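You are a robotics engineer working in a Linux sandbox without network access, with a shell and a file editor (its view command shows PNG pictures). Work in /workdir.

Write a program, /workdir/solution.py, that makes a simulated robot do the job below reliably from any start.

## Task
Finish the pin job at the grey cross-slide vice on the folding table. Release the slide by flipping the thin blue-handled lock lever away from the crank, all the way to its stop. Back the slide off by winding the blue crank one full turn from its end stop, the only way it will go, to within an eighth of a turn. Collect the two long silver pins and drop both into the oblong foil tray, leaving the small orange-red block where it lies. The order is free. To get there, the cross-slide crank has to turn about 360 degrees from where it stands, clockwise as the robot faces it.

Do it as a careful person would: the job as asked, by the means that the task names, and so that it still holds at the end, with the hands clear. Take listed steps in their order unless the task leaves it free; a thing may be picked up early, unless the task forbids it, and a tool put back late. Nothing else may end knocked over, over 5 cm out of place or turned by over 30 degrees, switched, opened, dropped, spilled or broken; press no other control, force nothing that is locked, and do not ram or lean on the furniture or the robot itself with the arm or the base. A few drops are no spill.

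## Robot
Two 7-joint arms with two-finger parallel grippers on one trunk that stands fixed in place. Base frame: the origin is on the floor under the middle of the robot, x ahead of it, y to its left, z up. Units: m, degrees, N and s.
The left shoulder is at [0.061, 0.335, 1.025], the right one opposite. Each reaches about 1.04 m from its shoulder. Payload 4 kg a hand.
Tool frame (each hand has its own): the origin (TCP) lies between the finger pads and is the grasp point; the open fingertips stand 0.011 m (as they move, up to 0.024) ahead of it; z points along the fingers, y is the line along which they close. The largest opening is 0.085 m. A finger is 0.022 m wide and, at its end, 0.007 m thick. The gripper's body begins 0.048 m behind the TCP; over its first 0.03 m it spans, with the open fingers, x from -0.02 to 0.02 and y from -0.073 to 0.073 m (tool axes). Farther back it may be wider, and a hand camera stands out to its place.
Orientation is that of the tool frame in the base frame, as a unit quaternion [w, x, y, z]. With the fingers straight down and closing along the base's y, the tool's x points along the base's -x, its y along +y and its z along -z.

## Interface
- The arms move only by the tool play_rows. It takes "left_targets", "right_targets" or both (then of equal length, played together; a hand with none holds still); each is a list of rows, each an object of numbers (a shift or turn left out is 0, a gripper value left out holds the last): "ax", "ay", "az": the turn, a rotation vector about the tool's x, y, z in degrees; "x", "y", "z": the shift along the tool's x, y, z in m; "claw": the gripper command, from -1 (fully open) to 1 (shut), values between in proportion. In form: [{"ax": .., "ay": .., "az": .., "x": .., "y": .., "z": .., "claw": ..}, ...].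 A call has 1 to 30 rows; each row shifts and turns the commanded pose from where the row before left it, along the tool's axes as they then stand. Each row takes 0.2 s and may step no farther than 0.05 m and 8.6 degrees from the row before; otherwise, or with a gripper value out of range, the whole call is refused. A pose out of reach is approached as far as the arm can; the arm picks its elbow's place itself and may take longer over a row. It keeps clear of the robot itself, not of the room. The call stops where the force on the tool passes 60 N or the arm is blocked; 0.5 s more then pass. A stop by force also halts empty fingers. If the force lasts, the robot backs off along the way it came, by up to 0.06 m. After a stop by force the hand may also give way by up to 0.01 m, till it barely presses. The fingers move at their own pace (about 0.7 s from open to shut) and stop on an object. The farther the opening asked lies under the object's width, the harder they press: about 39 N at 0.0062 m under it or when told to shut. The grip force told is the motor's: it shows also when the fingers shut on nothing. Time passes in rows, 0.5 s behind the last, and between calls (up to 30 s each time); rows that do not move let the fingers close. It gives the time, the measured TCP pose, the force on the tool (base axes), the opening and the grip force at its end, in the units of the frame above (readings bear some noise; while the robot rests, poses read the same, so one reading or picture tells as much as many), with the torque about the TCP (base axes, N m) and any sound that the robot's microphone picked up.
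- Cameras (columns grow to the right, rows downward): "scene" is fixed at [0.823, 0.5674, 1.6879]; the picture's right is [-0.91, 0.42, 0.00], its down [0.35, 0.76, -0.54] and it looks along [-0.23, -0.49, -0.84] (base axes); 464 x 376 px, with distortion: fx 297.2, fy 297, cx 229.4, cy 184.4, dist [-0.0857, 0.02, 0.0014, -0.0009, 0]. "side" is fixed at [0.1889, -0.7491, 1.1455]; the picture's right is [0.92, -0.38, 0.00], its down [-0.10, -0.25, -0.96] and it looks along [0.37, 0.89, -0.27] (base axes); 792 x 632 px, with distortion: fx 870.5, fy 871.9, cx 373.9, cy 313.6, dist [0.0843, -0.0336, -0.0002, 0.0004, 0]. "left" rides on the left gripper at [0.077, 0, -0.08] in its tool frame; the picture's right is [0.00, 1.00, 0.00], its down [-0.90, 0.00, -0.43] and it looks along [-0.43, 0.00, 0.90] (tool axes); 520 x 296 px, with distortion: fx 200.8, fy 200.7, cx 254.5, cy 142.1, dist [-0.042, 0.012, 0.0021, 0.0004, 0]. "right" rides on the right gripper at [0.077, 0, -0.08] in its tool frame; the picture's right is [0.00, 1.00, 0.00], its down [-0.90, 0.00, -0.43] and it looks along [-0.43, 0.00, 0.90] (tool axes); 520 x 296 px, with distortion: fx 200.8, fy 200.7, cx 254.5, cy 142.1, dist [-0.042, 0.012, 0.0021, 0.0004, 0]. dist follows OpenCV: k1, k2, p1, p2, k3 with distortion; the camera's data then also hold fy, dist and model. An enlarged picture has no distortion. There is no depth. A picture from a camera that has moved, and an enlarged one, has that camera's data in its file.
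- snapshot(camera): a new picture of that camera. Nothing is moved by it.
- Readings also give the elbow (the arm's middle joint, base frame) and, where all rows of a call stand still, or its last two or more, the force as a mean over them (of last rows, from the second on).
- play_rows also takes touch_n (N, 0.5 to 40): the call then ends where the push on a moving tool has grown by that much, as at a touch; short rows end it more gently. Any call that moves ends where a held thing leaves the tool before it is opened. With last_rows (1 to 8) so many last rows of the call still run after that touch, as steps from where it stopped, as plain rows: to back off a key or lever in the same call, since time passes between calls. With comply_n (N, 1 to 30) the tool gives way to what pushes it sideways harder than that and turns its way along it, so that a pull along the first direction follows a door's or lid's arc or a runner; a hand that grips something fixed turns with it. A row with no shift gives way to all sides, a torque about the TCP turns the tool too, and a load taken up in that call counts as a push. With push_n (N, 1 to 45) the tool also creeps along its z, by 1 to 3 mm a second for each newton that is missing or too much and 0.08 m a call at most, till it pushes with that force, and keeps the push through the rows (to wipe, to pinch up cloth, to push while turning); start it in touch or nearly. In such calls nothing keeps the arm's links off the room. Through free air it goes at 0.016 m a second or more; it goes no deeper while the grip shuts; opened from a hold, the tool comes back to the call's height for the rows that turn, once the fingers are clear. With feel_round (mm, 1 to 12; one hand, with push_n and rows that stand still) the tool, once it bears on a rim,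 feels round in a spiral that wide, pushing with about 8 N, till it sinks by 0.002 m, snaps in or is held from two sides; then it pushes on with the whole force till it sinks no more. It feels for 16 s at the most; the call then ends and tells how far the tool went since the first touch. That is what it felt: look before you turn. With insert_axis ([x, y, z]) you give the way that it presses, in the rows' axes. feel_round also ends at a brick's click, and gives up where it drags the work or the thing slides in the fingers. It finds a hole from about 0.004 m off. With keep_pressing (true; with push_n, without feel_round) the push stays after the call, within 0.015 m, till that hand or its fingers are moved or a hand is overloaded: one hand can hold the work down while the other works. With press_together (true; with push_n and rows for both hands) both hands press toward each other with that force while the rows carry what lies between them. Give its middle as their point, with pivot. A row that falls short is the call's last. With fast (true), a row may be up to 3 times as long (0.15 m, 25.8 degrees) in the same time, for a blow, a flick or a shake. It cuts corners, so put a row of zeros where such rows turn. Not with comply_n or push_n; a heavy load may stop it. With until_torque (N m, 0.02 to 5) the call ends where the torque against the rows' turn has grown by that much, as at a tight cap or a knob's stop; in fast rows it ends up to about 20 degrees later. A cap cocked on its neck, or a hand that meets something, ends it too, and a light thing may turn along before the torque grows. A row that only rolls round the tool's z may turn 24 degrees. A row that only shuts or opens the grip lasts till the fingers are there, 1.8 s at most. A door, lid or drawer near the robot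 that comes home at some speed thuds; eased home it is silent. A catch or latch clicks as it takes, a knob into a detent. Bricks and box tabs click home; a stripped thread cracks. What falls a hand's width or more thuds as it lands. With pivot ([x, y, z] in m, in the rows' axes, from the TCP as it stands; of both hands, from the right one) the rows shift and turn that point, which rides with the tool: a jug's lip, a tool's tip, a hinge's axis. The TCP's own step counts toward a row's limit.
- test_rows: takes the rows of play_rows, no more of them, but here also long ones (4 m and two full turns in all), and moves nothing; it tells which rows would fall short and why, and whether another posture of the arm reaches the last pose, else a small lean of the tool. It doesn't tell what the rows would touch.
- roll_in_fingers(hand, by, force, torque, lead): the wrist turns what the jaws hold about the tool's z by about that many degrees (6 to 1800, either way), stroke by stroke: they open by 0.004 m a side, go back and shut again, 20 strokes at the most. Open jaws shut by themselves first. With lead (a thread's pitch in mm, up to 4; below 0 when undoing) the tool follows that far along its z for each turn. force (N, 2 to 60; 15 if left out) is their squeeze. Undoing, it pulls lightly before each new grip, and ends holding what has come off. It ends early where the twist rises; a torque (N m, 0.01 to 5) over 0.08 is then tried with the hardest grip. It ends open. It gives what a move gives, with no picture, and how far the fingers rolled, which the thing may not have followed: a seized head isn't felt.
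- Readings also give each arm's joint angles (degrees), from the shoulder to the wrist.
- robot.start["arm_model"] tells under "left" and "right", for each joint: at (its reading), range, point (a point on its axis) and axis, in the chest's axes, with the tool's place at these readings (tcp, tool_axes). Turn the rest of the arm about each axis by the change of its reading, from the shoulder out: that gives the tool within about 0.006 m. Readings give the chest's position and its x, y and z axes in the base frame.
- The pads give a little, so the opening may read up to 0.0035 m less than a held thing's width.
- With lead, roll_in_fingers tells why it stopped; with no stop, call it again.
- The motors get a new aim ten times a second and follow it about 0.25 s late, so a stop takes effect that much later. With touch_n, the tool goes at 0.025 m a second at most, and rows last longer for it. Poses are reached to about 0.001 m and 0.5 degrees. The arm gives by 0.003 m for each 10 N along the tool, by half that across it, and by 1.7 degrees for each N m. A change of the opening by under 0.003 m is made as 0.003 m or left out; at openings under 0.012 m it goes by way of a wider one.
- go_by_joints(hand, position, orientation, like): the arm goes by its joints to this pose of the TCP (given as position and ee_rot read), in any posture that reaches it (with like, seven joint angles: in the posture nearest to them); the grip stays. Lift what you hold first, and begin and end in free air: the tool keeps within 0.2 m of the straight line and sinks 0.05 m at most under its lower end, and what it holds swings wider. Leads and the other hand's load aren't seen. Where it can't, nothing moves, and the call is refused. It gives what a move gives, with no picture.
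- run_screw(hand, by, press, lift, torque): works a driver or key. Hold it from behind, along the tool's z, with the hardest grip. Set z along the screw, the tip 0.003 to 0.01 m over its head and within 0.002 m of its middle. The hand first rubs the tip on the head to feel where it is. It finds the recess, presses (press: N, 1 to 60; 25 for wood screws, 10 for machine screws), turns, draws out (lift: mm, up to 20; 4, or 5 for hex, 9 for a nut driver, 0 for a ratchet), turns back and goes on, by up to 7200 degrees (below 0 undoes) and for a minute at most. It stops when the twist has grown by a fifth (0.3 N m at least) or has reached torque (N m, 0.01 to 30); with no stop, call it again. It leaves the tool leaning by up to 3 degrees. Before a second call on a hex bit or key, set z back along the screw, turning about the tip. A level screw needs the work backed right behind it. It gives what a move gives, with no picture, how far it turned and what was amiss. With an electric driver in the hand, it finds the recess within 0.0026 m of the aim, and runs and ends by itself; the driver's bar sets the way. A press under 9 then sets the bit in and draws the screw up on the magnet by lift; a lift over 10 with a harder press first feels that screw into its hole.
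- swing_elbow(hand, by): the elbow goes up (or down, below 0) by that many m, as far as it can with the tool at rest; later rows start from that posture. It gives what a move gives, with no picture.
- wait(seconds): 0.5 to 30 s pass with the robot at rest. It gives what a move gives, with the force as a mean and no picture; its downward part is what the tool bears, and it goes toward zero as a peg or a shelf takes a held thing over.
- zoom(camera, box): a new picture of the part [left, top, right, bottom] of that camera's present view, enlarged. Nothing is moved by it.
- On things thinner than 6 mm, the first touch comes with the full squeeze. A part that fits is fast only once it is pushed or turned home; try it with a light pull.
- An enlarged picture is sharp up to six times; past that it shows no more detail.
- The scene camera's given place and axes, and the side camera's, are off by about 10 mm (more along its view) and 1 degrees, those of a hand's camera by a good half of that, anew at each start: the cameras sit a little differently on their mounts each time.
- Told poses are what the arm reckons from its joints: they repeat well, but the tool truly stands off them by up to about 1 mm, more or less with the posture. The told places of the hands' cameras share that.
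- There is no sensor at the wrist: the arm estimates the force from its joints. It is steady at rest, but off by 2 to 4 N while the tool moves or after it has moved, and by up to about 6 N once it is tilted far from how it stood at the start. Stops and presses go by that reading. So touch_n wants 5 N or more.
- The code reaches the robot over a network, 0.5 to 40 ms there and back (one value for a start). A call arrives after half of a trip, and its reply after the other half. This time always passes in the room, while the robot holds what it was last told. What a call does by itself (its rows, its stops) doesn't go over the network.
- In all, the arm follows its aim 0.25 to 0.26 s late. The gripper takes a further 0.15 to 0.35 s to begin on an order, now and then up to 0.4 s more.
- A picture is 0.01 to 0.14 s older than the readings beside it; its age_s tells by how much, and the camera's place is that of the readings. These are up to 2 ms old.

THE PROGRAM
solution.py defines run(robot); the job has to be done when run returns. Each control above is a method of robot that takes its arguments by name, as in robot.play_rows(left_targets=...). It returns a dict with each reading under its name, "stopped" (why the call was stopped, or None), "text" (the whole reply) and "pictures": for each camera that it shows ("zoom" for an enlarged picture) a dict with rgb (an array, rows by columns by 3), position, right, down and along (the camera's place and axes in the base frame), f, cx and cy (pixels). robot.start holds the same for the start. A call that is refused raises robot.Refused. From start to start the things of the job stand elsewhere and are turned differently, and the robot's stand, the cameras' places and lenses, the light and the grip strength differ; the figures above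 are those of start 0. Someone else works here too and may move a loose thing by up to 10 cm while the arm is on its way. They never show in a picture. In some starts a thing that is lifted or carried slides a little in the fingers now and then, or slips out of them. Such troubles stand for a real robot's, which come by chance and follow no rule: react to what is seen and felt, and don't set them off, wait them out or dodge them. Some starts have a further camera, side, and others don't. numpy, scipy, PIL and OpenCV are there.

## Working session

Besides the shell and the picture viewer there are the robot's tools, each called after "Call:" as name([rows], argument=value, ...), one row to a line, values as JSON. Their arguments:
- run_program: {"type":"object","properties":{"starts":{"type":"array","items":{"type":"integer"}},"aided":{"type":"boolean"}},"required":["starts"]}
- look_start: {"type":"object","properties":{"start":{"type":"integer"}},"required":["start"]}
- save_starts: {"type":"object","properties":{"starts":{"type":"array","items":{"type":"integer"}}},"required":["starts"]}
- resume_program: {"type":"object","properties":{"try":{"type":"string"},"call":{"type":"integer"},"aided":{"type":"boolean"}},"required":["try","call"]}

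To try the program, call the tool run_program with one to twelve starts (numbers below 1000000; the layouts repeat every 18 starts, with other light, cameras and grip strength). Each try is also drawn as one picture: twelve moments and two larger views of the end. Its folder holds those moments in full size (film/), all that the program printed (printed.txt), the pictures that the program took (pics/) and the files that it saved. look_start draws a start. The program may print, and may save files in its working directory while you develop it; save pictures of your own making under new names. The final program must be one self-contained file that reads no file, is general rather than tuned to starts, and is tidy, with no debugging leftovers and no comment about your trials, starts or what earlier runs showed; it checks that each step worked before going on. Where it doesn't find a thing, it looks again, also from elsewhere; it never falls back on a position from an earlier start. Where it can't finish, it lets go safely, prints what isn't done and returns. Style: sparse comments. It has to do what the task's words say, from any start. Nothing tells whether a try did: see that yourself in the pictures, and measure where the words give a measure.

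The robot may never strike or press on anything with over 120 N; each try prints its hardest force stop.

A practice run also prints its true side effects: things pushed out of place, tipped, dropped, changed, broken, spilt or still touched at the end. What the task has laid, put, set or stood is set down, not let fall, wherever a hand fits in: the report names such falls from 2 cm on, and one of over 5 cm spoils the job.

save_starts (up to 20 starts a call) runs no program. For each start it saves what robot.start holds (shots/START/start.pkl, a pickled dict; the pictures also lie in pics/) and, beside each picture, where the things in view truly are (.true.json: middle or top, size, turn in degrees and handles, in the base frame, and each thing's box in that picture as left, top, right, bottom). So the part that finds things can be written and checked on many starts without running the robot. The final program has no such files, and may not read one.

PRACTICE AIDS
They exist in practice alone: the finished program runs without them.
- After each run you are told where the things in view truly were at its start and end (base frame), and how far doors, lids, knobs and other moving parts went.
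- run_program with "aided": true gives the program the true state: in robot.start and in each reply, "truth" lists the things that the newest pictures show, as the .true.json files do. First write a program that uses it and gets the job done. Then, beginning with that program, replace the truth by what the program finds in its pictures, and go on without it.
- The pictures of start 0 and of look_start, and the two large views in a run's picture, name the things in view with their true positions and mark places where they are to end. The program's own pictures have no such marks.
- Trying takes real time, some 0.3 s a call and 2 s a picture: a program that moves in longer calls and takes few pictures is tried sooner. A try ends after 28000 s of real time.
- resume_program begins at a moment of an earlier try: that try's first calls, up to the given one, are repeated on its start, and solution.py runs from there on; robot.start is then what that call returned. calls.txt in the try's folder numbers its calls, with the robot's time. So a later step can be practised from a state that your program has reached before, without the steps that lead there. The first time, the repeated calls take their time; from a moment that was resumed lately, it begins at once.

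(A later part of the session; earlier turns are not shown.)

```bash
cd /workdir; head -16 runs/005_start0/printed.txt | cut -c1-150; ls runs/005_start0 runs/005_start0/pics | tr '\n' ' '; cat > dev/viewd.py <<'E'
import pickle,sys,cv2,numpy as np
D=pickle.load(open(sys.argv[1],'rb')); tags=sys.argv[2].split(',')
ims=[]
for t in tags:
    for d in D:
        if d['tag']==t:
            i=cv2.resize(d['pic']['rgb'][...,::-1],(520,296)).copy(); cv2.putText(i,t,(3,12),0,.5,(0,255,255),1); ims.append(i)
while len(ims)%3: ims.append(ims[0]*0)
cv2.imwrite('m1.png',np.vstack([np.hstack(ims[i:i+3]) for i in range(0,len(ims),3)]))
E
python3 dev/viewd.py runs/005_start0/data.pkl vice0,vice1,vice2,vice3,A,Az,pre0,held0,over0,pre1,over1,B1z
```

```text
vice t 4.7 [0.5572, -0.2172, 0.9622] err [0.2, 0.8, -0.1] 0.3 F [-1.1, 2.2, -2.0] w 0.0852 0.2 J [-20, 47, -67, 78, 43, 82, 134]  [50.0, 0.0]
vice t 7.6 [0.5395, -0.2359, 0.9626] err [-0.5, -0.9, 0.3] 0.2 F [-0.5, 0.5, -1.8] w 0.0852 0.0 J [-16, 36, -46, 84, 26, 72, 57]  [50.0, 0.0]
vice t 8.9 [0.5407, -0.2971, 0.9412] err [0.7, 0.7, 0.3] 0.7 F [-1.6, 2.0, -0.4] w 0.0852 0.0 J [-44, 45, -59, 88, 14, 63, 80]  [50.0, 0.0]
vice t 12.4 [0.557, -0.1496, 0.9444] err [1.0, -1.2, -1.2] 0.5 F [-0.3, 0.0, -3.0] w 0.0852 0.0 J [9, 55, -56, 64, 57, 103, 142]  [50.0, 0.0]
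A t 17.1 [0.6796, 0.1764, 1.1007] err [-0.4, -0.6, 0.7] 0.4 F [-0.7, 0.3, 1.2] w 0.0852 0.0 J [23, 32, 12, 58, -2, 72, -13]  [50.0, 0.0]
[array([0.64 , 0.099, 0.755]), array([0.8  , 0.096, 0.755])]
lean 0 0
pre t 20.1 [0.6391, 0.0891, 0.8877] err [-0.9, 0.1, -0.3] 0.4 F [1.2, -0.6, -1.1] w 0.0852 0.2 J [19, 52, -8, 55, 6, 74, 64]  [50.0, 0.0]
low t 23.1 [0.6399, 0.0894, 0.7818] err [-0.1, 0.4, -0.2] 0.0 F [0.7, -0.3, 1.1] w 0.0452 0.0 J [19, 58, -7, 62, 8, 60, 63]  [50.0, 0.0]
touch t 26.1 [0.6402, 0.0894, 0.7668] err [0.0, 0.0, 0.0] 0.0 F [0.2, -0.4, 1.2] w 0.0452 0.2 J [19, 59, -7, 62, 8, 59, 63] stopped in row 13 (left ha
backed t 26.8 [0.6404, 0.0895, 0.7675] err [0.2, 0.1, -0.3] 0.0 F [0.1, -0.5, 0.2] w 0.0452 0.1 J [19, 59, -7, 62, 8, 59, 63]  [50.0, 0.0]
grip t 28.5 [0.6408, 0.0889, 0.7694] err [0.6, -0.5, 1.6] 0.2 F [-1.2, 0.2, 3.2] w 0.016 38.5 J [19, 59, -7, 62, 8, 59, 63]  [50.0, 0.0]
lift t 29.8 [0.6398, 0.0887, 0.8879] err [-1.0, -0.2, -1.5] 0.1 F [1.0, -0.5, -2.5] w 0.016 38.1 J [19, 52, -8, 56, 7, 73, 63]  [50.0, 0.0]
lean 0 12 163.0
over t 32.6 [0.8117, 0.3051, 0.9129] err [-0.0, 0.4, -0.3] 0.3 F [-0.1, 0.4, -2.0] w 0.0156 39.1 J [1, 63, 4, 28, -7, 78, 18]  [50.0, 0.0]
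set t 36.6 [0.8239, 0.3009, 0.7834] err [0.0, 0.0, 0.0] 0.0 F [0.6, 0.1, -1.5] w 0.0156 39.0 J [2, 70, 3, 34, -7, 64, 19] stopped in row 2 (left hand)
runs/005_start0: calls.txt data.pkl film film.png pics printed.txt solution.py  runs/005_start0/pics: 000_left.json 000_left.png 000_right.json 000_right.png 000_scene.json 000_scene.png 000_side.json 000_side.png 003_right.json 003_right.png 006_right.json 006_right.png 008_right.json 008_right.png 010_right.json 010_right.png 014_left.json 014_left.png 015_zoom.json 015_zoom.png 018_left.json 018_left.png 026_left.json 026_left.png 029_left.json 029_left.png 036_left.json 036_left.png 039_left.json 039_left.png 040_zoom.json 040_zoom.png 042_left.json 042_left.png 051_left.json 051_left.png 053_left.json 053_left.png 060_left.json 060_left.png 063_left.json 063_left.png 064_zoom.json 064_zoom.png 065_scene.json 065_scene.png 
```

View /workdir/m1.png

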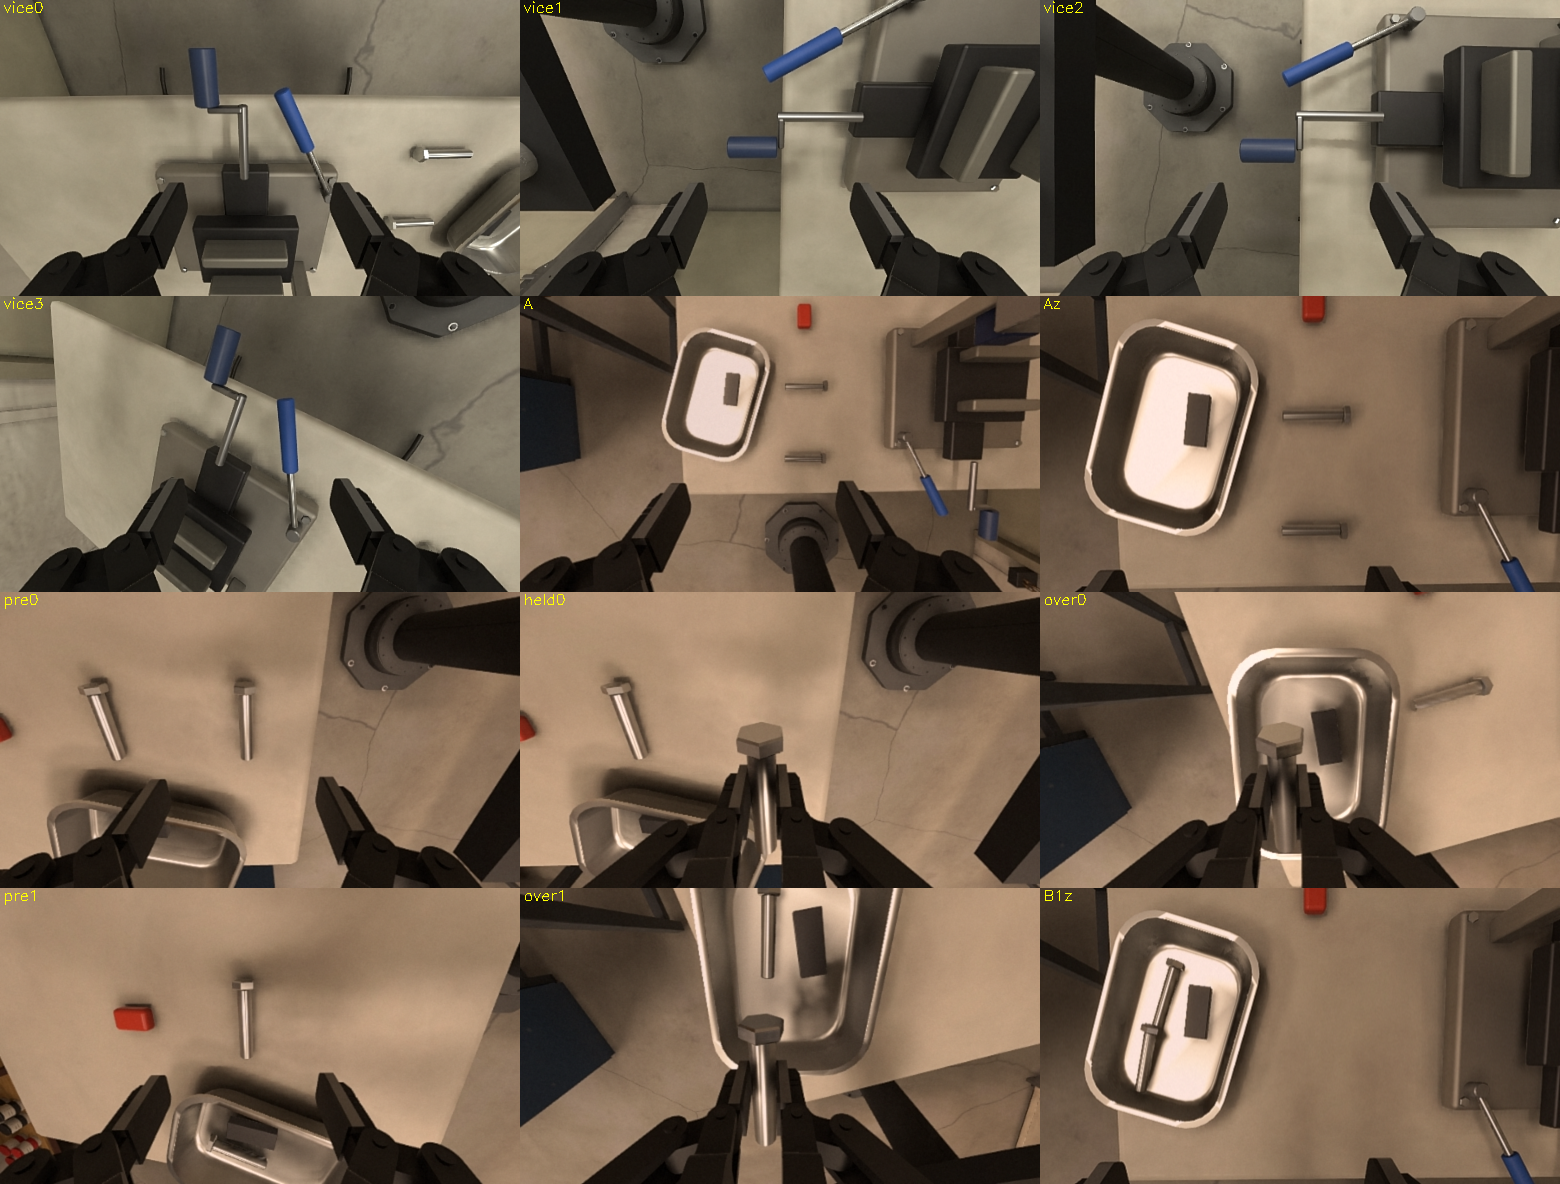

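Call:
run_program(starts=[1,2,3,4,5,6,7,8,9,10,11,12], aided=true)

```text
start 1: the program ran to its end; ended at 68 s after 54 calls; force stops 0; side effects: none; picture: runs/006_start1/film.png
truly, at the start (base frame, m): cross-slide lock lever middle [0.602, -0.099, 0.8], turned to 50.0 degrees (shut 0.0, open 50.0); cross-slide crank middle [0.53, -0.213, 0.82], turned to 0.0 degrees (shut 0.0, open 2160.0); pedal pivot pin middle [0.64, 0.149, 0.755], turned 180.0 degrees; foil pan middle [0.709, 0.307, 0.77], turned -6.0 degrees; pedal pivot pin middle [0.8, 0.146, 0.755], turned 180.0 degrees; steel offcut middle [0.686, 0.329, 0.756], turned 4.0 degrees
truly, at the end (base frame, m): cross-slide lock lever middle [0.602, -0.099, 0.8], turned to 50.0 degrees (shut 0.0, open 50.0); cross-slide crank middle [0.53, -0.213, 0.82], turned to 0.0 degrees (shut 0.0, open 2160.0); pedal pivot pin middle [0.649, 0.284, 0.759], turned -96.0 degrees; foil pan middle [0.709, 0.307, 0.77], turned -6.0 degrees; pedal pivot pin middle [0.741, 0.269, 0.759], turned -96.0 degrees; steel offcut middle [0.686, 0.329, 0.756], turned 4.0 degrees; small rubbing block middle [0.95, 0.15, 0.755], turned 180.0 degrees; vice slide middle [0.791, -0.183, 0.827], slid to 0.0 (shut 0.0, open 0.03)
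truly, parts that move: cross-slide lock lever turns from 0 (shut) to 50 (open) degrees: 50 at the start, 50 to 50 on the way, 50 at the end; cross-slide crank turns from 0 (shut) to 2160 (open) degrees: 0 at the start, 0 to 0 on the way, 0 at the end; vice slide slides from 0 (shut) to 30 (open) mm: 0 at the start, 0 to 0 on the way, 0 at the end
J [12, 50, -15, 61, 12, 71, 65]  [50.0, 0.0]
lean 0 0 174.0
over t 32.5 [0.662, 0.2839, 0.9159] err [0.7, 0.0, 0.9] 0.1 F [-0.7, -1.1, -2.7] w 0.0156 28.1 J [6, 46, 4, 61, -3, 73, 4]  [50.0, 0.0]
set t 37.1 [0.6614, 0.2846, 0.7738] err [0.0, 0.0, 0.0] 0.0 F [-0.7, -0.6, -0.5] w 0.0156 27.3 J [6, 55, 4, 70, -4, 55, 4] stopped in row 2 (left hand): the force on the tool changed by as much as was asked; the commanded pose now lies on the row's line, as far along as the tool got [50.0, 0.0]
open t 38.4 [0.6614, 0.2846, 0.7738] err [0.0, 0.0, 0.0] 0.0 F [-0.6, -0.8, -0.6] w 0.03 0.1 J [6, 55, 4, 70, -4, 55, 4]  [50.0, 0.0]
A t 43.2 [0.6799, 0.2265, 1.0999] err [-0.1, -0.5, -0.1] 0.4 F [-1.1, -1.7, -0.4] w 0.0852 0.1 J [14, 30, 6, 60, 0, 71, -9]  [50.0, 0.0]
lean 10 3
pre t 46.5 [0.7757, 0.1445, 0.8854] err [0.5, 1.0, -0.2] 0.4 F [-0.3, -2.0, -1.2] w 0.0852 0.1 J [11, 62, -12, 35, 12, 73, 72]  [50.0, 0.0]
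low t 49.2 [0.7954, 0.1366, 0.7809] err [-0.6, -0.6, -0.7] 0.0 F [-0.7, -1.3, -0.5] w 0.0452 0.1 J [12, 72, -12, 31, 12, 67, 72]  [50.0, 0.0]
touch t 51.6 [0.7956, 0.1367, 0.7722] err [0.0, 0.0, 0.0] 0.0 F [-2.1, -0.1, 1.3] w 0.0452 0.2 J [12, 73, -12, 31, 12, 66, 72] stopped in row 10 (left hand): the force on the tool changed by as much as was asked; the commanded pose now lies on the row's line, as far along as the tool got [50.0, 0.0]
backed t 52.4 [0.7957, 0.1366, 0.7729] err [0.1, -0.1, -0.3] 0.0 F [-1.2, -0.2, -0.2] w 0.0452 0.0 J [12, 73, -12, 32, 12, 66, 72]  [50.0, 0.0]
grip t 54.2 [0.7959, 0.1366, 0.7734] err [0.3, -0.1, 0.2] 0.1 F [-0.5, 0.1, 0.2] w 0.0156 27.4 J [12, 73, -12, 32, 12, 66, 72]  [50.0, 0.0]
lift t 55.5 [0.7906, 0.1383, 0.892] err [-0.1, 0.1, -0.9] 0.1 F [-0.4, -1.0, -1.7] w 0.0156 28.0 J [12, 67, -12, 22, 11, 81, 73]  [50.0, 0.0]
lean 0 0 174.0
over t 58.4 [0.7515, 0.2752, 0.9142] err [0.7, 0.8, -0.8] 0.4 F [-0.3, 0.2, -3.0] w 0.0156 27.6 J [4, 64, -2, 22, 2, 93, 2]  [50.0, 0.0]
set t 62.1 [0.7507, 0.2744, 0.794] err [0.0, 0.0, 0.0] 0.0 F [-0.6, -0.7, -3.5] w 0.0156 27.9 J [4, 68, -2, 37, 2, 75, 1] stopped in row 2 (left hand): the force on the tool changed by as much as was asked; the commanded pose now lies on the row's line, as far along as the tool got [50.0, 0.0]
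open t 63.0 [0.7508, 0.2747, 0.7953] err [0.1, 0.3, 1.3] 0.1 F [-1.2, -1.5, -0.9] w 0.03 0.1 J [4, 68, -2, 37, 2, 75, 1]  [50.0, 0.0]
A t 67.9 [0.6798, 0.2262, 1.0994] err [-0.2, -0.8, -0.6] 0.2 F [-1.1, -0.9, 0.0] w 0.0852 0.1 J [11, 30, 0, 60, 4, 71, -12]  [50.0, 0.0]

start 2: the program ran to its end; ended at 68 s after 54 calls; force stops 0; side effects: none; picture: runs/006_start2/film.png
truly, at the start (base frame, m): cross-slide lock lever middle [0.552, -0.149, 0.8], turned to 50.0 degrees (shut 0.0, open 50.0); cross-slide crank middle [0.48, -0.263, 0.82], turned to 0.0 degrees (shut 0.0, open 2160.0); pedal pivot pin middle [0.59, 0.099, 0.755], turned 180.0 degrees; foil pan middle [0.652, 0.301, 0.77], turned 20.0 degrees; pedal pivot pin middle [0.75, 0.096, 0.755], turned 180.0 degrees; steel offcut middle [0.622, 0.311, 0.756], turned 30.0 degrees
truly, at the end (base frame, m): cross-slide lock lever middle [0.552, -0.149, 0.8], turned to 50.0 degrees (shut 0.0, open 50.0); cross-slide crank middle [0.48, -0.263, 0.82], turned to 0.0 degrees (shut 0.0, open 2160.0); pedal pivot pin middle [0.61, 0.254, 0.759], turned -70.0 degrees; foil pan middle [0.652, 0.301, 0.77], turned 20.0 degrees; pedal pivot pin middle [0.694, 0.284, 0.77], turned -71.0 degrees; steel offcut middle [0.622, 0.311, 0.756], turned 30.0 degrees; vice slide middle [0.741, -0.233, 0.827], slid to 0.0 (shut 0.0, open 0.03); small rubbing block middle [0.9, 0.1, 0.755], turned -180.0 degrees
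truly, parts that move: cross-slide lock lever turns from 0 (shut) to 50 (open) degrees: 50 at the start, 50 to 50 on the way, 50 at the end; cross-slide crank turns from 0 (shut) to 2160 (open) degrees: 0 at the start, 0 to 0 on the way, 0 at the end; vice slide slides from 0 (shut) to 30 (open) mm: 0 at the start, 0 to 0 on the way, 0 at the end
.0 J [16, 46, -17, 69, 13, 67, 56]  [50.0, 0.0]
lean 0 0 200.0
over t 33.1 [0.6203, 0.2601, 0.9169] err [1.0, 0.8, 1.9] 0.2 F [-1.2, -1.8, -1.8] w 0.0156 30.4 J [12, 41, 10, 72, -6, 68, -22]  [50.0, 0.0]
set t 37.3 [0.6198, 0.2583, 0.7742] err [0.0, 0.0, 0.0] 0.0 F [0.7, 0.0, 1.3] w 0.0156 30.9 J [12, 51, 8, 80, -8, 49, -21] stopped in row 2 (left hand): the force on the tool changed by as much as was asked; the commanded pose now lies on the row's line, as far along as the tool got [50.0, 0.0]
open t 38.5 [0.6198, 0.2583, 0.7742] err [0.0, 0.0, 0.0] 0.0 F [0.8, -0.1, 1.4] w 0.0296 0.0 J [12, 51, 8, 80, -8, 49, -21]  [50.0, 0.0]
A t 43.3 [0.6312, 0.177, 1.1002] err [1.2, 0.0, 0.2] 0.5 F [-1.5, 1.2, 0.7] w 0.0852 0.0 J [22, 25, 7, 68, 3, 69, -17]  [50.0, 0.0]
lean 4 0
pre t 46.3 [0.742, 0.0871, 0.8887] err [2.0, 1.1, 1.0] 0.4 F [-2.7, 0.8, 1.2] w 0.0852 0.0 J [19, 68, -11, 20, 12, 89, 68]  [50.0, 0.0]
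low t 48.8 [0.748, 0.0852, 0.7813] err [-0.4, -0.8, -0.6] 0.2 F [-0.2, -0.1, 1.3] w 0.0452 0.0 J [18, 73, -11, 28, 12, 75, 67]  [50.0, 0.0]
touch t 51.5 [0.7482, 0.085, 0.7687] err [0.0, 0.0, 0.0] 0.0 F [-0.8, -0.5, 3.4] w 0.0452 0.8 J [18, 74, -11, 29, 12, 74, 67] stopped in row 11 (left hand): the force on the tool changed by as much as was asked; the commanded pose now lies on the row's line, as far along as the tool got [50.0, 0.0]
backed t 52.2 [0.7484, 0.0849, 0.7696] err [0.2, -0.1, -0.1] 0.1 F [0.6, -0.1, 1.2] w 0.0452 0.1 J [18, 74, -11, 29, 12, 74, 67]  [50.0, 0.0]
grip t 53.5 [0.7488, 0.0846, 0.7704] err [0.6, -0.4, 0.7] 0.2 F [0.1, -0.9, 2.6] w 0.0156 30.6 J [18, 74, -11, 29, 12, 74, 67]  [50.0, 0.0]
lift t 55.0 [0.7462, 0.0841, 0.8883] err [-0.5, -0.5, -2.0] 0.1 F [-1.5, 0.1, 0.3] w 0.0156 30.3 J [19, 70, -11, 15, 11, 91, 68]  [50.0, 0.0]
lean 0 0 200.0
over t 58.4 [0.7045, 0.2908, 0.9167] err [0.6, 0.7, 1.7] 0.3 F [-0.5, -1.9, -2.0] w 0.0156 31.0 J [5, 52, 5, 48, -4, 80, -21]  [50.0, 0.0]
set t 62.2 [0.7036, 0.2902, 0.7895] err [0.0, 0.0, 0.0] 0.0 F [-2.0, 0.3, -0.8] w 0.0156 30.4 J [5, 59, 5, 57, -4, 63, -21] stopped in row 2 (left hand): the force on the tool changed by as much as was asked; the commanded pose now lies on the row's line, as far along as the tool got [50.0, 0.0]
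open t 63.3 [0.7036, 0.2901, 0.7899] err [0.0, -0.1, 0.4] 0.0 F [-1.9, 0.4, -0.4] w 0.0296 0.1 J [5, 59, 5, 57, -4, 63, -21]  [50.0, 0.0]
A t 68.3 [0.6306, 0.1768, 1.1002] err [0.6, -0.2, 0.2] 0.2 F [0.1, 1.4, 0.6] w 0.0848 0.0 J [20, 25, 3, 68, 5, 68, -19]  [50.0, 0.0]

start 3: the program ran to its end; ended at 67 s after 54 calls; force stops 0; side effects: none; picture: runs/006_start3/film.png
truly, at the start (base frame, m): cross-slide lock lever middle [0.602, -0.199, 0.8], turned to 50.0 degrees (shut 0.0, open 50.0); cross-slide crank middle [0.53, -0.313, 0.82], turned to 0.0 degrees (shut 0.0, open 2160.0); pedal pivot pin middle [0.64, 0.049, 0.755], turned 180.0 degrees; foil pan middle [0.865, 0.215, 0.77], turned -1.0 degrees; pedal pivot pin middle [0.8, 0.046, 0.755], turned 180.0 degrees
truly, at the end (base frame, m): cross-slide lock lever middle [0.602, -0.199, 0.8], turned to 50.0 degrees (shut 0.0, open 50.0); cross-slide crank middle [0.53, -0.313, 0.82], turned to 0.0 degrees (shut 0.0, open 2160.0); pedal pivot pin middle [0.806, 0.188, 0.759], turned -90.0 degrees; foil pan middle [0.865, 0.215, 0.77], turned -1.0 degrees; pedal pivot pin middle [0.9, 0.183, 0.759], turned -94.0 degrees; steel offcut middle [0.84, 0.236, 0.756], turned 9.0 degrees; vice slide middle [0.791, -0.283, 0.827], slid to 0.0 (shut 0.0, open 0.03); small rubbing block middle [0.95, 0.05, 0.755], turned -180.0 degrees
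truly, parts that move: cross-slide lock lever turns from 0 (shut) to 50 (open) degrees: 50 at the start, 50 to 50 on the way, 50 at the end; cross-slide crank turns from 0 (shut) to 2160 (open) degrees: 0 at the start, 0 to 0 on the way, 0 at the end; vice slide slides from 0 (shut) to 30 (open) mm: 0 at the start, 0 to 0 on the way, 0 at the end
 4, 49, -3, 77, 65]  [50.0, 0.0]
lean -2 12 179.0
over t 32.0 [0.8025, 0.1908, 0.914] err [0.2, -0.1, 0.9] 0.4 F [-0.8, 0.3, -0.1] w 0.0156 38.9 J [14, 63, 18, 28, -17, 78, -5]  [50.0, 0.0]
set t 36.2 [0.815, 0.1871, 0.7807] err [0.0, 0.0, 0.0] 0.0 F [0.0, 0.4, -1.4] w 0.0156 38.6 J [15, 71, 19, 34, -20, 64, -3] stopped in row 2 (left hand): the force on the tool changed by as much as was asked; the commanded pose now lies on the row's line, as far along as the tool got [50.0, 0.0]
open t 37.3 [0.8143, 0.1875, 0.7815] err [-0.7, 0.4, 0.8] 0.2 F [-0.1, 0.1, -0.1] w 0.0297 0.1 J [15, 71, 19, 35, -20, 64, -3]  [50.0, 0.0]
A t 42.2 [0.6792, 0.1269, 1.1008] err [-0.8, -0.1, 0.8] 0.2 F [-1.2, 0.9, 1.2] w 0.0851 0.0 J [33, 35, 25, 53, -10, 75, -13]  [50.0, 0.0]
lean 14 9
pre t 45.2 [0.7669, 0.0582, 0.8827] err [1.1, -0.2, 0.7] 0.3 F [-1.2, 1.1, 0.8] w 0.0851 0.0 J [19, 60, -2, 41, -3, 64, 73]  [50.0, 0.0]
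low t 47.7 [0.7947, 0.0392, 0.7801] err [0.2, -0.4, -0.9] 0.2 F [-1.5, 0.3, 0.6] w 0.0453 0.0 J [20, 72, -1, 33, -3, 59, 72]  [50.0, 0.0]
touch t 49.9 [0.7952, 0.0399, 0.7734] err [0.0, 0.0, 0.0] 0.0 F [-1.2, 0.3, 1.6] w 0.0455 0.1 J [20, 72, -2, 33, -3, 59, 72] stopped in row 8 (left hand): the force on the tool changed by as much as was asked; the commanded pose now lies on the row's line, as far along as the tool got [50.0, 0.0]
backed t 50.6 [0.7951, 0.0398, 0.7743] err [-0.1, -0.1, -0.1] 0.2 F [-1.0, 0.1, 0.5] w 0.0453 0.0 J [20, 72, -2, 33, -3, 58, 72]  [50.0, 0.0]
grip t 52.5 [0.7951, 0.0399, 0.7745] err [-0.1, 0.0, 0.1] 0.1 F [-1.3, 0.2, 0.5] w 0.0156 38.6 J [20, 72, -2, 33, -3, 58, 72]  [50.0, 0.0]
lift t 53.8 [0.7868, 0.045, 0.8932] err [-1.1, 0.4, -0.1] 0.1 F [-2.0, 0.6, -2.8] w 0.0156 39.1 J [20, 65, -2, 28, -2, 71, 71]  [50.0, 0.0]
lean 0 30 179.0
over t 56.9 [0.8691, 0.1854, 0.9042] err [1.1, -1.5, 0.3] 0.4 F [-1.6, 1.1, -0.1] w 0.0156 38.6 J [18, 60, 18, 44, -13, 48, -5]  [50.0, 0.0]
set t 60.6 [0.8984, 0.1856, 0.793] err [0.0, 0.0, 0.0] 0.0 F [-1.0, 2.0, -0.7] w 0.0156 38.8 J [16, 71, 17, 38, -14, 42, -6] stopped in row 2 (left hand): the force on the tool changed by as much as was asked; the commanded pose now lies on the row's line, as far along as the tool got [50.0, 0.0]
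open t 61.7 [0.8978, 0.1867, 0.7932] err [-0.6, 1.1, 0.2] 0.5 F [-1.2, 1.7, 1.2] w 0.0299 0.0 J [16, 71, 17, 38, -14, 43, -6]  [50.0, 0.0]
A t 66.9 [0.6793, 0.1267, 1.0995] err [-0.7, -0.3, -0.5] 0.6 F [0.2, 1.1, 1.9] w 0.0849 0.0 J [30, 34, 19, 54, -6, 74, -15]  [50.0, 0.0]

start 4: the program ran to its end; ended at 72 s after 54 calls; force stops 0; side effects: none; picture: runs/006_start4/film.png
truly, at the start (base frame, m): cross-slide lock lever middle [0.602, -0.149, 0.8], turned to 50.0 degrees (shut 0.0, open 50.0); cross-slide crank middle [0.53, -0.263, 0.82], turned to 0.0 degrees (shut 0.0, open 2160.0); pedal pivot pin middle [0.64, 0.099, 0.755], turned 180.0 degrees; foil pan middle [0.843, 0.29, 0.77], turned -32.0 degrees; pedal pivot pin middle [0.8, 0.096, 0.755], turned 180.0 degrees
truly, at the end (base frame, m): cross-slide lock lever middle [0.602, -0.149, 0.8], turned to 50.0 degrees (shut 0.0, open 50.0); cross-slide crank middle [0.53, -0.263, 0.82], turned to 0.0 degrees (shut 0.0, open 2160.0); pedal pivot pin middle [0.778, 0.299, 0.759], turned -123.0 degrees; foil pan middle [0.843, 0.29, 0.77], turned -32.0 degrees; pedal pivot pin middle [0.858, 0.25, 0.759], turned -123.0 degrees; steel offcut middle [0.833, 0.321, 0.756], turned -23.0 degrees; vice slide middle [0.791, -0.233, 0.827], slid to 0.0 (shut 0.0, open 0.03); small rubbing block middle [0.95, 0.1, 0.755], turned -180.0 degrees
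truly, parts that move: cross-slide lock lever turns from 0 (shut) to 50 (open) degrees: 50 at the start, 50 to 50 on the way, 50 at the end; cross-slide crank turns from 0 (shut) to 2160 (open) degrees: 0 at the start, 0 to 0 on the way, 0 at the end; vice slide slides from 0 (shut) to 30 (open) mm: 0 at the start, 0 to 0 on the way, 0 at the end
 w 0.016 40.2 J [14, 60, -18, 62, 19, 60, 56]  [50.0, 0.0]
lift t 31.0 [0.6401, 0.0893, 0.887] err [0.0, -0.2, -2.2] 0.1 F [-1.3, -0.6, -0.4] w 0.016 41.0 J [14, 53, -20, 55, 17, 74, 58]  [50.0, 0.0]
lean 4 3 148.0
over t 33.5 [0.7834, 0.2878, 0.9138] err [0.1, 0.3, -0.9] 0.2 F [0.3, 0.3, -1.7] w 0.0155 40.9 J [3, 68, -8, 15, 9, 93, 27]  [50.0, 0.0]
set t 37.7 [0.7888, 0.2891, 0.7748] err [0.7, -0.3, 4.9] 0.4 F [0.4, -0.9, 4.7] w 0.0155 41.0 J [2, 72, -7, 30, 10, 73, 26]  [50.0, 0.0]
open t 40.4 [0.7884, 0.2892, 0.7758] err [0.3, -0.2, 5.9] 0.5 F [-1.0, -0.9, 0.2] w 0.0295 0.0 J [2, 72, -7, 30, 10, 73, 26]  [50.0, 0.0]
A t 45.6 [0.6809, 0.1773, 1.101] err [0.9, 0.3, 1.0] 0.3 F [-2.6, 0.9, 0.3] w 0.0853 0.0 J [15, 32, -2, 56, 7, 73, -18]  [50.0, 0.0]
lean 12 6
pre t 48.7 [0.77, 0.1019, 0.8833] err [-0.4, 1.0, -0.8] 0.3 F [-0.4, 0.6, 0.8] w 0.0853 0.1 J [11, 62, -21, 38, 18, 69, 67]  [50.0, 0.0]
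low t 51.8 [0.795, 0.0882, 0.7803] err [-0.2, -0.2, -1.1] 0.6 F [-0.7, -1.3, 0.5] w 0.0452 0.1 J [13, 73, -19, 32, 18, 64, 67]  [50.0, 0.0]
touch t 54.1 [0.7958, 0.0878, 0.7727] err [0.0, 0.0, 0.0] 0.0 F [0.0, -0.3, 1.2] w 0.0455 0.2 J [13, 74, -19, 32, 18, 63, 67] stopped in row 9 (left hand): the force on the tool changed by as much as was asked; the commanded pose now lies on the row's line, as far along as the tool got [50.0, 0.0]
backed t 54.8 [0.7957, 0.0878, 0.7737] err [-0.1, 0.0, 0.0] 0.2 F [0.4, -1.0, 0.4] w 0.0452 0.3 J [13, 73, -19, 32, 18, 63, 67]  [50.0, 0.0]
grip t 56.2 [0.7957, 0.0878, 0.7738] err [-0.1, 0.0, 0.1] 0.2 F [0.3, -1.0, 0.4] w 0.0155 40.6 J [13, 73, -19, 32, 18, 63, 67]  [50.0, 0.0]
lift t 57.6 [0.7887, 0.0918, 0.8915] err [-0.8, 0.9, -1.5] 0.2 F [-0.2, -1.3, -1.5] w 0.0155 41.2 J [14, 67, -20, 25, 17, 76, 69]  [50.0, 0.0]
lean 8 18 148.0
over t 60.0 [0.8398, 0.2463, 0.9107] err [1.0, -0.4, 0.5] 0.6 F [-0.1, 0.2, -1.2] w 0.0155 40.5 J [2, 61, -11, 36, 10, 64, 24]  [50.0, 0.0]
set t 64.8 [0.8579, 0.2441, 0.7849] err [0.0, 0.0, 0.0] 0.0 F [-1.0, -0.4, -1.4] w 0.0155 40.8 J [3, 71, -10, 36, 10, 54, 24] stopped in row 2 (left hand): the force on the tool changed by as much as was asked; the commanded pose now lies on the row's line, as far along as the tool got [50.0, 0.0]
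open t 65.9 [0.8571, 0.2443, 0.7852] err [-0.8, 0.2, 0.3] 0.0 F [-1.1, -0.7, -0.5] w 0.03 0.1 J [3, 71, -10, 36, 10, 54, 24]  [50.0, 0.0]
A t 72.3 [0.6802, 0.1772, 1.0992] err [0.2, 0.2, -0.8] 0.3 F [-1.0, -0.7, -0.6] w 0.0848 0.0 J [15, 32, -3, 56, 7, 72, -18]  [50.0, 0.0]

start 5: the program ran to its end; ended at 67 s after 54 calls; force stops 0; side effects: none; picture: runs/006_start5/film.png
truly, at the start (base frame, m): cross-slide lock lever middle [0.552, -0.149, 0.8], turned to 50.0 degrees (shut 0.0, open 50.0); cross-slide crank middle [0.48, -0.263, 0.82], turned to 0.0 degrees (shut 0.0, open 2160.0); pedal pivot pin middle [0.59, 0.099, 0.755], turned 180.0 degrees; foil pan middle [0.692, 0.293, 0.77], turned -21.0 degrees; pedal pivot pin middle [0.75, 0.096, 0.755], turned 180.0 degrees; vice slide middle [0.741, -0.233, 0.827], slid to 0.0 (shut 0.0, open 0.03)
truly, at the end (base frame, m): cross-slide lock lever middle [0.552, -0.149, 0.8], turned to 50.0 degrees (shut 0.0, open 50.0); cross-slide crank middle [0.48, -0.263, 0.82], turned to 0.0 degrees (shut 0.0, open 2160.0); pedal pivot pin middle [0.63, 0.286, 0.759], turned -111.0 degrees; foil pan middle [0.692, 0.293, 0.77], turned -21.0 degrees; pedal pivot pin middle [0.713, 0.252, 0.77], turned -111.0 degrees; steel offcut middle [0.676, 0.321, 0.756], turned -11.0 degrees; vice slide middle [0.741, -0.233, 0.827], slid to 0.0 (shut 0.0, open 0.03); small rubbing block middle [0.9, 0.1, 0.755], turned -180.0 degrees
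truly, parts that move: cross-slide lock lever turns from 0 (shut) to 50 (open) degrees: 50 at the start, 50 to 50 on the way, 50 at the end; cross-slide crank turns from 0 (shut) to 2160 (open) degrees: 0 at the start, 0 to 0 on the way, 0 at the end; vice slide slides from 0 (shut) to 30 (open) mm: 0 at the start, 0 to 0 on the way, 0 at the end
[0.7, -0.2, 1.7] 0.0 F [1.8, 1.8, 1.0] w 0.0156 21.9 J [19, 54, -10, 75, 10, 52, 59]  [50.0, 0.0]
lift t 28.8 [0.5896, 0.0898, 0.8879] err [-1.2, 0.5, -2.4] 0.1 F [1.0, 0.9, -2.2] w 0.0156 22.0 J [18, 45, -11, 69, 9, 66, 60]  [50.0, 0.0]
lean 0 0 159.0
over t 31.2 [0.6395, 0.2822, 0.9155] err [-0.5, -0.8, 0.5] 0.4 F [0.5, -0.1, -1.7] w 0.0156 21.4 J [7, 43, 5, 68, -3, 70, 19]  [50.0, 0.0]
set t 35.3 [0.6401, 0.2826, 0.774] err [0.1, -0.4, 4.0] 0.2 F [-1.2, 2.0, 3.4] w 0.0156 22.1 J [7, 53, 4, 76, -4, 51, 19]  [50.0, 0.0]
open t 36.8 [0.6401, 0.2826, 0.7741] err [0.1, -0.4, 4.1] 0.2 F [0.6, 1.6, -1.2] w 0.03 0.1 J [7, 53, 4, 76, -4, 51, 19]  [50.0, 0.0]
A t 41.8 [0.6317, 0.1771, 1.1006] err [1.7, 0.1, 0.6] 0.3 F [1.4, 1.3, -2.2] w 0.0848 0.0 J [24, 25, 10, 68, 1, 68, -16]  [50.0, 0.0]
lean 4 0
pre t 44.9 [0.7394, 0.0869, 0.8861] err [-0.6, 0.9, -1.6] 0.3 F [0.6, 1.7, -1.1] w 0.0848 0.2 J [19, 68, -8, 20, 9, 88, 68]  [50.0, 0.0]
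low t 47.5 [0.7486, 0.0867, 0.7823] err [0.2, 0.7, 0.4] 0.0 F [-0.3, 1.4, -1.5] w 0.0448 0.0 J [18, 73, -8, 29, 9, 75, 67]  [50.0, 0.0]
touch t 50.0 [0.7487, 0.0864, 0.7696] err [0.0, 0.0, 0.0] 0.0 F [0.0, 0.9, 1.0] w 0.0452 0.2 J [18, 74, -8, 29, 9, 74, 67] stopped in row 10 (left hand): the force on the tool changed by as much as was asked; the commanded pose now lies on the row's line, as far along as the tool got [50.0, 0.0]
backed t 50.7 [0.7489, 0.0864, 0.7706] err [0.2, 0.0, 0.0] 0.1 F [0.6, 0.8, -0.7] w 0.0448 0.1 J [18, 73, -8, 29, 9, 74, 67]  [50.0, 0.0]
grip t 52.2 [0.7491, 0.0862, 0.7713] err [0.4, -0.2, 0.7] 0.1 F [0.7, 0.3, -0.3] w 0.0156 22.3 J [18, 73, -8, 29, 9, 74, 67]  [50.0, 0.0]
lift t 53.7 [0.7463, 0.0867, 0.8896] err [-0.7, 0.5, -1.6] 0.1 F [1.1, 0.9, -1.9] w 0.0156 21.9 J [19, 70, -8, 15, 9, 91, 69]  [50.0, 0.0]
lean 0 0 159.0
over t 56.0 [0.7247, 0.2501, 0.9152] err [0.7, -0.6, 0.2] 0.2 F [1.3, 1.4, -2.0] w 0.0156 21.3 J [7, 58, 0, 37, 0, 86, 14]  [50.0, 0.0]
set t 60.1 [0.7241, 0.2515, 0.7838] err [0.0, 0.0, 0.0] 0.0 F [2.0, 1.9, 0.7] w 0.0156 22.6 J [6, 64, 0, 48, 0, 68, 14] stopped in row 2 (left hand): the force on the tool changed by as much as was asked; the commanded pose now lies on the row's line, as far along as the tool got [50.0, 0.0]
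open t 61.2 [0.7241, 0.2515, 0.7837] err [0.0, 0.0, -0.1] 0.0 F [1.7, 2.0, 0.1] w 0.03 0.0 J [6, 64, 0, 48, 0, 68, 14]  [50.0, 0.0]
A t 66.7 [0.6309, 0.1769, 1.0999] err [0.9, -0.1, -0.1] 0.2 F [1.3, 2.2, -1.8] w 0.0853 0.1 J [21, 25, 5, 68, 4, 68, -18]  [50.0, 0.0]

start 6: the program ran to its end; ended at 69 s after 54 calls; force stops 0; side effects: none; picture: runs/006_start6/film.png
truly, at the start (base frame, m): cross-slide lock lever middle [0.552, -0.099, 0.8], turned to 50.0 degrees (shut 0.0, open 50.0); cross-slide crank middle [0.48, -0.213, 0.82], turned to 0.0 degrees (shut 0.0, open 2160.0); pedal pivot pin middle [0.59, 0.149, 0.755], turned 180.0 degrees; foil pan middle [0.697, 0.343, 0.77], turned -95.0 degrees; pedal pivot pin middle [0.75, 0.146, 0.755], turned 180.0 degrees; vice slide middle [0.741, -0.183, 0.827], slid to 0.0 (shut 0.0, open 0.03)
truly, at the end (base frame, m): cross-slide lock lever middle [0.552, -0.099, 0.8], turned to 50.0 degrees (shut 0.0, open 50.0); cross-slide crank middle [0.48, -0.213, 0.82], turned to 0.0 degrees (shut 0.0, open 2160.0); pedal pivot pin middle [0.674, 0.402, 0.759], turned 175.0 degrees; foil pan middle [0.697, 0.343, 0.77], turned -95.0 degrees; pedal pivot pin middle [0.665, 0.311, 0.77], turned 174.0 degrees; steel offcut middle [0.72, 0.366, 0.756], turned -86.0 degrees; vice slide middle [0.741, -0.183, 0.827], slid to 0.0 (shut 0.0, open 0.03); small rubbing block middle [0.9, 0.15, 0.755], turned 180.0 degrees
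truly, parts that move: cross-slide lock lever turns from 0 (shut) to 50 (open) degrees: 50 at the start, 50 to 50 on the way, 50 at the end; cross-slide crank turns from 0 (shut) to 2160 (open) degrees: 0 at the start, 0 to 0 on the way, 0 at the end; vice slide slides from 0 (shut) to 30 (open) mm: 0 at the start, 0 to 0 on the way, 0 at the end
155 38.4 J [14, 52, -11, 80, 12, 49, 62]  [50.0, 0.0]
lift t 29.4 [0.5902, 0.1393, 0.8875] err [-0.3, 0.2, -1.6] 0.3 F [-0.7, -0.7, -1.7] w 0.0155 37.8 J [12, 43, -13, 74, 10, 64, 63]  [50.0, 0.0]
lean 0 0 85.0
over t 31.7 [0.6731, 0.3897, 0.9147] err [0.1, -0.6, -0.3] 0.3 F [0.9, -1.6, -1.8] w 0.0155 38.1 J [-12, 49, -15, 57, 11, 76, 94]  [50.0, 0.0]
set t 35.9 [0.6735, 0.3918, 0.773] err [0.5, 1.5, 3.0] 0.3 F [-0.6, -1.5, 3.8] w 0.0155 37.2 J [-12, 58, -14, 66, 14, 58, 92]  [50.0, 0.0]
open t 37.8 [0.6735, 0.3918, 0.773] err [0.5, 1.5, 3.0] 0.2 F [0.1, -1.5, 0.9] w 0.0295 0.0 J [-12, 58, -14, 66, 14, 58, 92]  [50.0, 0.0]
A t 43.7 [0.6299, 0.2281, 1.1004] err [-0.1, 1.1, 0.4] 0.2 F [0.4, -2.5, -0.6] w 0.0853 0.1 J [15, 22, 4, 72, 3, 66, -12]  [50.0, 0.0]
lean 2 0
pre t 46.7 [0.7438, 0.1339, 0.888] err [-1.2, -2.1, 0.1] 0.4 F [0.0, -1.0, -0.8] w 0.0853 0.1 J [14, 67, -13, 22, 12, 89, 72]  [50.0, 0.0]
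low t 49.6 [0.7487, 0.136, 0.782] err [-0.5, 0.0, 0.0] 0.0 F [0.7, -1.6, 0.3] w 0.0454 0.1 J [13, 72, -12, 30, 13, 76, 70]  [50.0, 0.0]
touch t 52.7 [0.749, 0.1358, 0.7673] err [0.0, 0.0, 0.0] 0.0 F [-0.5, -0.8, 0.3] w 0.0457 0.1 J [13, 73, -12, 31, 13, 75, 70] stopped in row 13 (left hand): the force on the tool changed by as much as was asked; the commanded pose now lies on the row's line, as far along as the tool got [50.0, 0.0]
backed t 53.4 [0.749, 0.1357, 0.7685] err [0.0, -0.1, 0.2] 0.3 F [-0.1, -0.9, -1.6] w 0.0454 0.1 J [13, 73, -12, 31, 13, 75, 70]  [50.0, 0.0]
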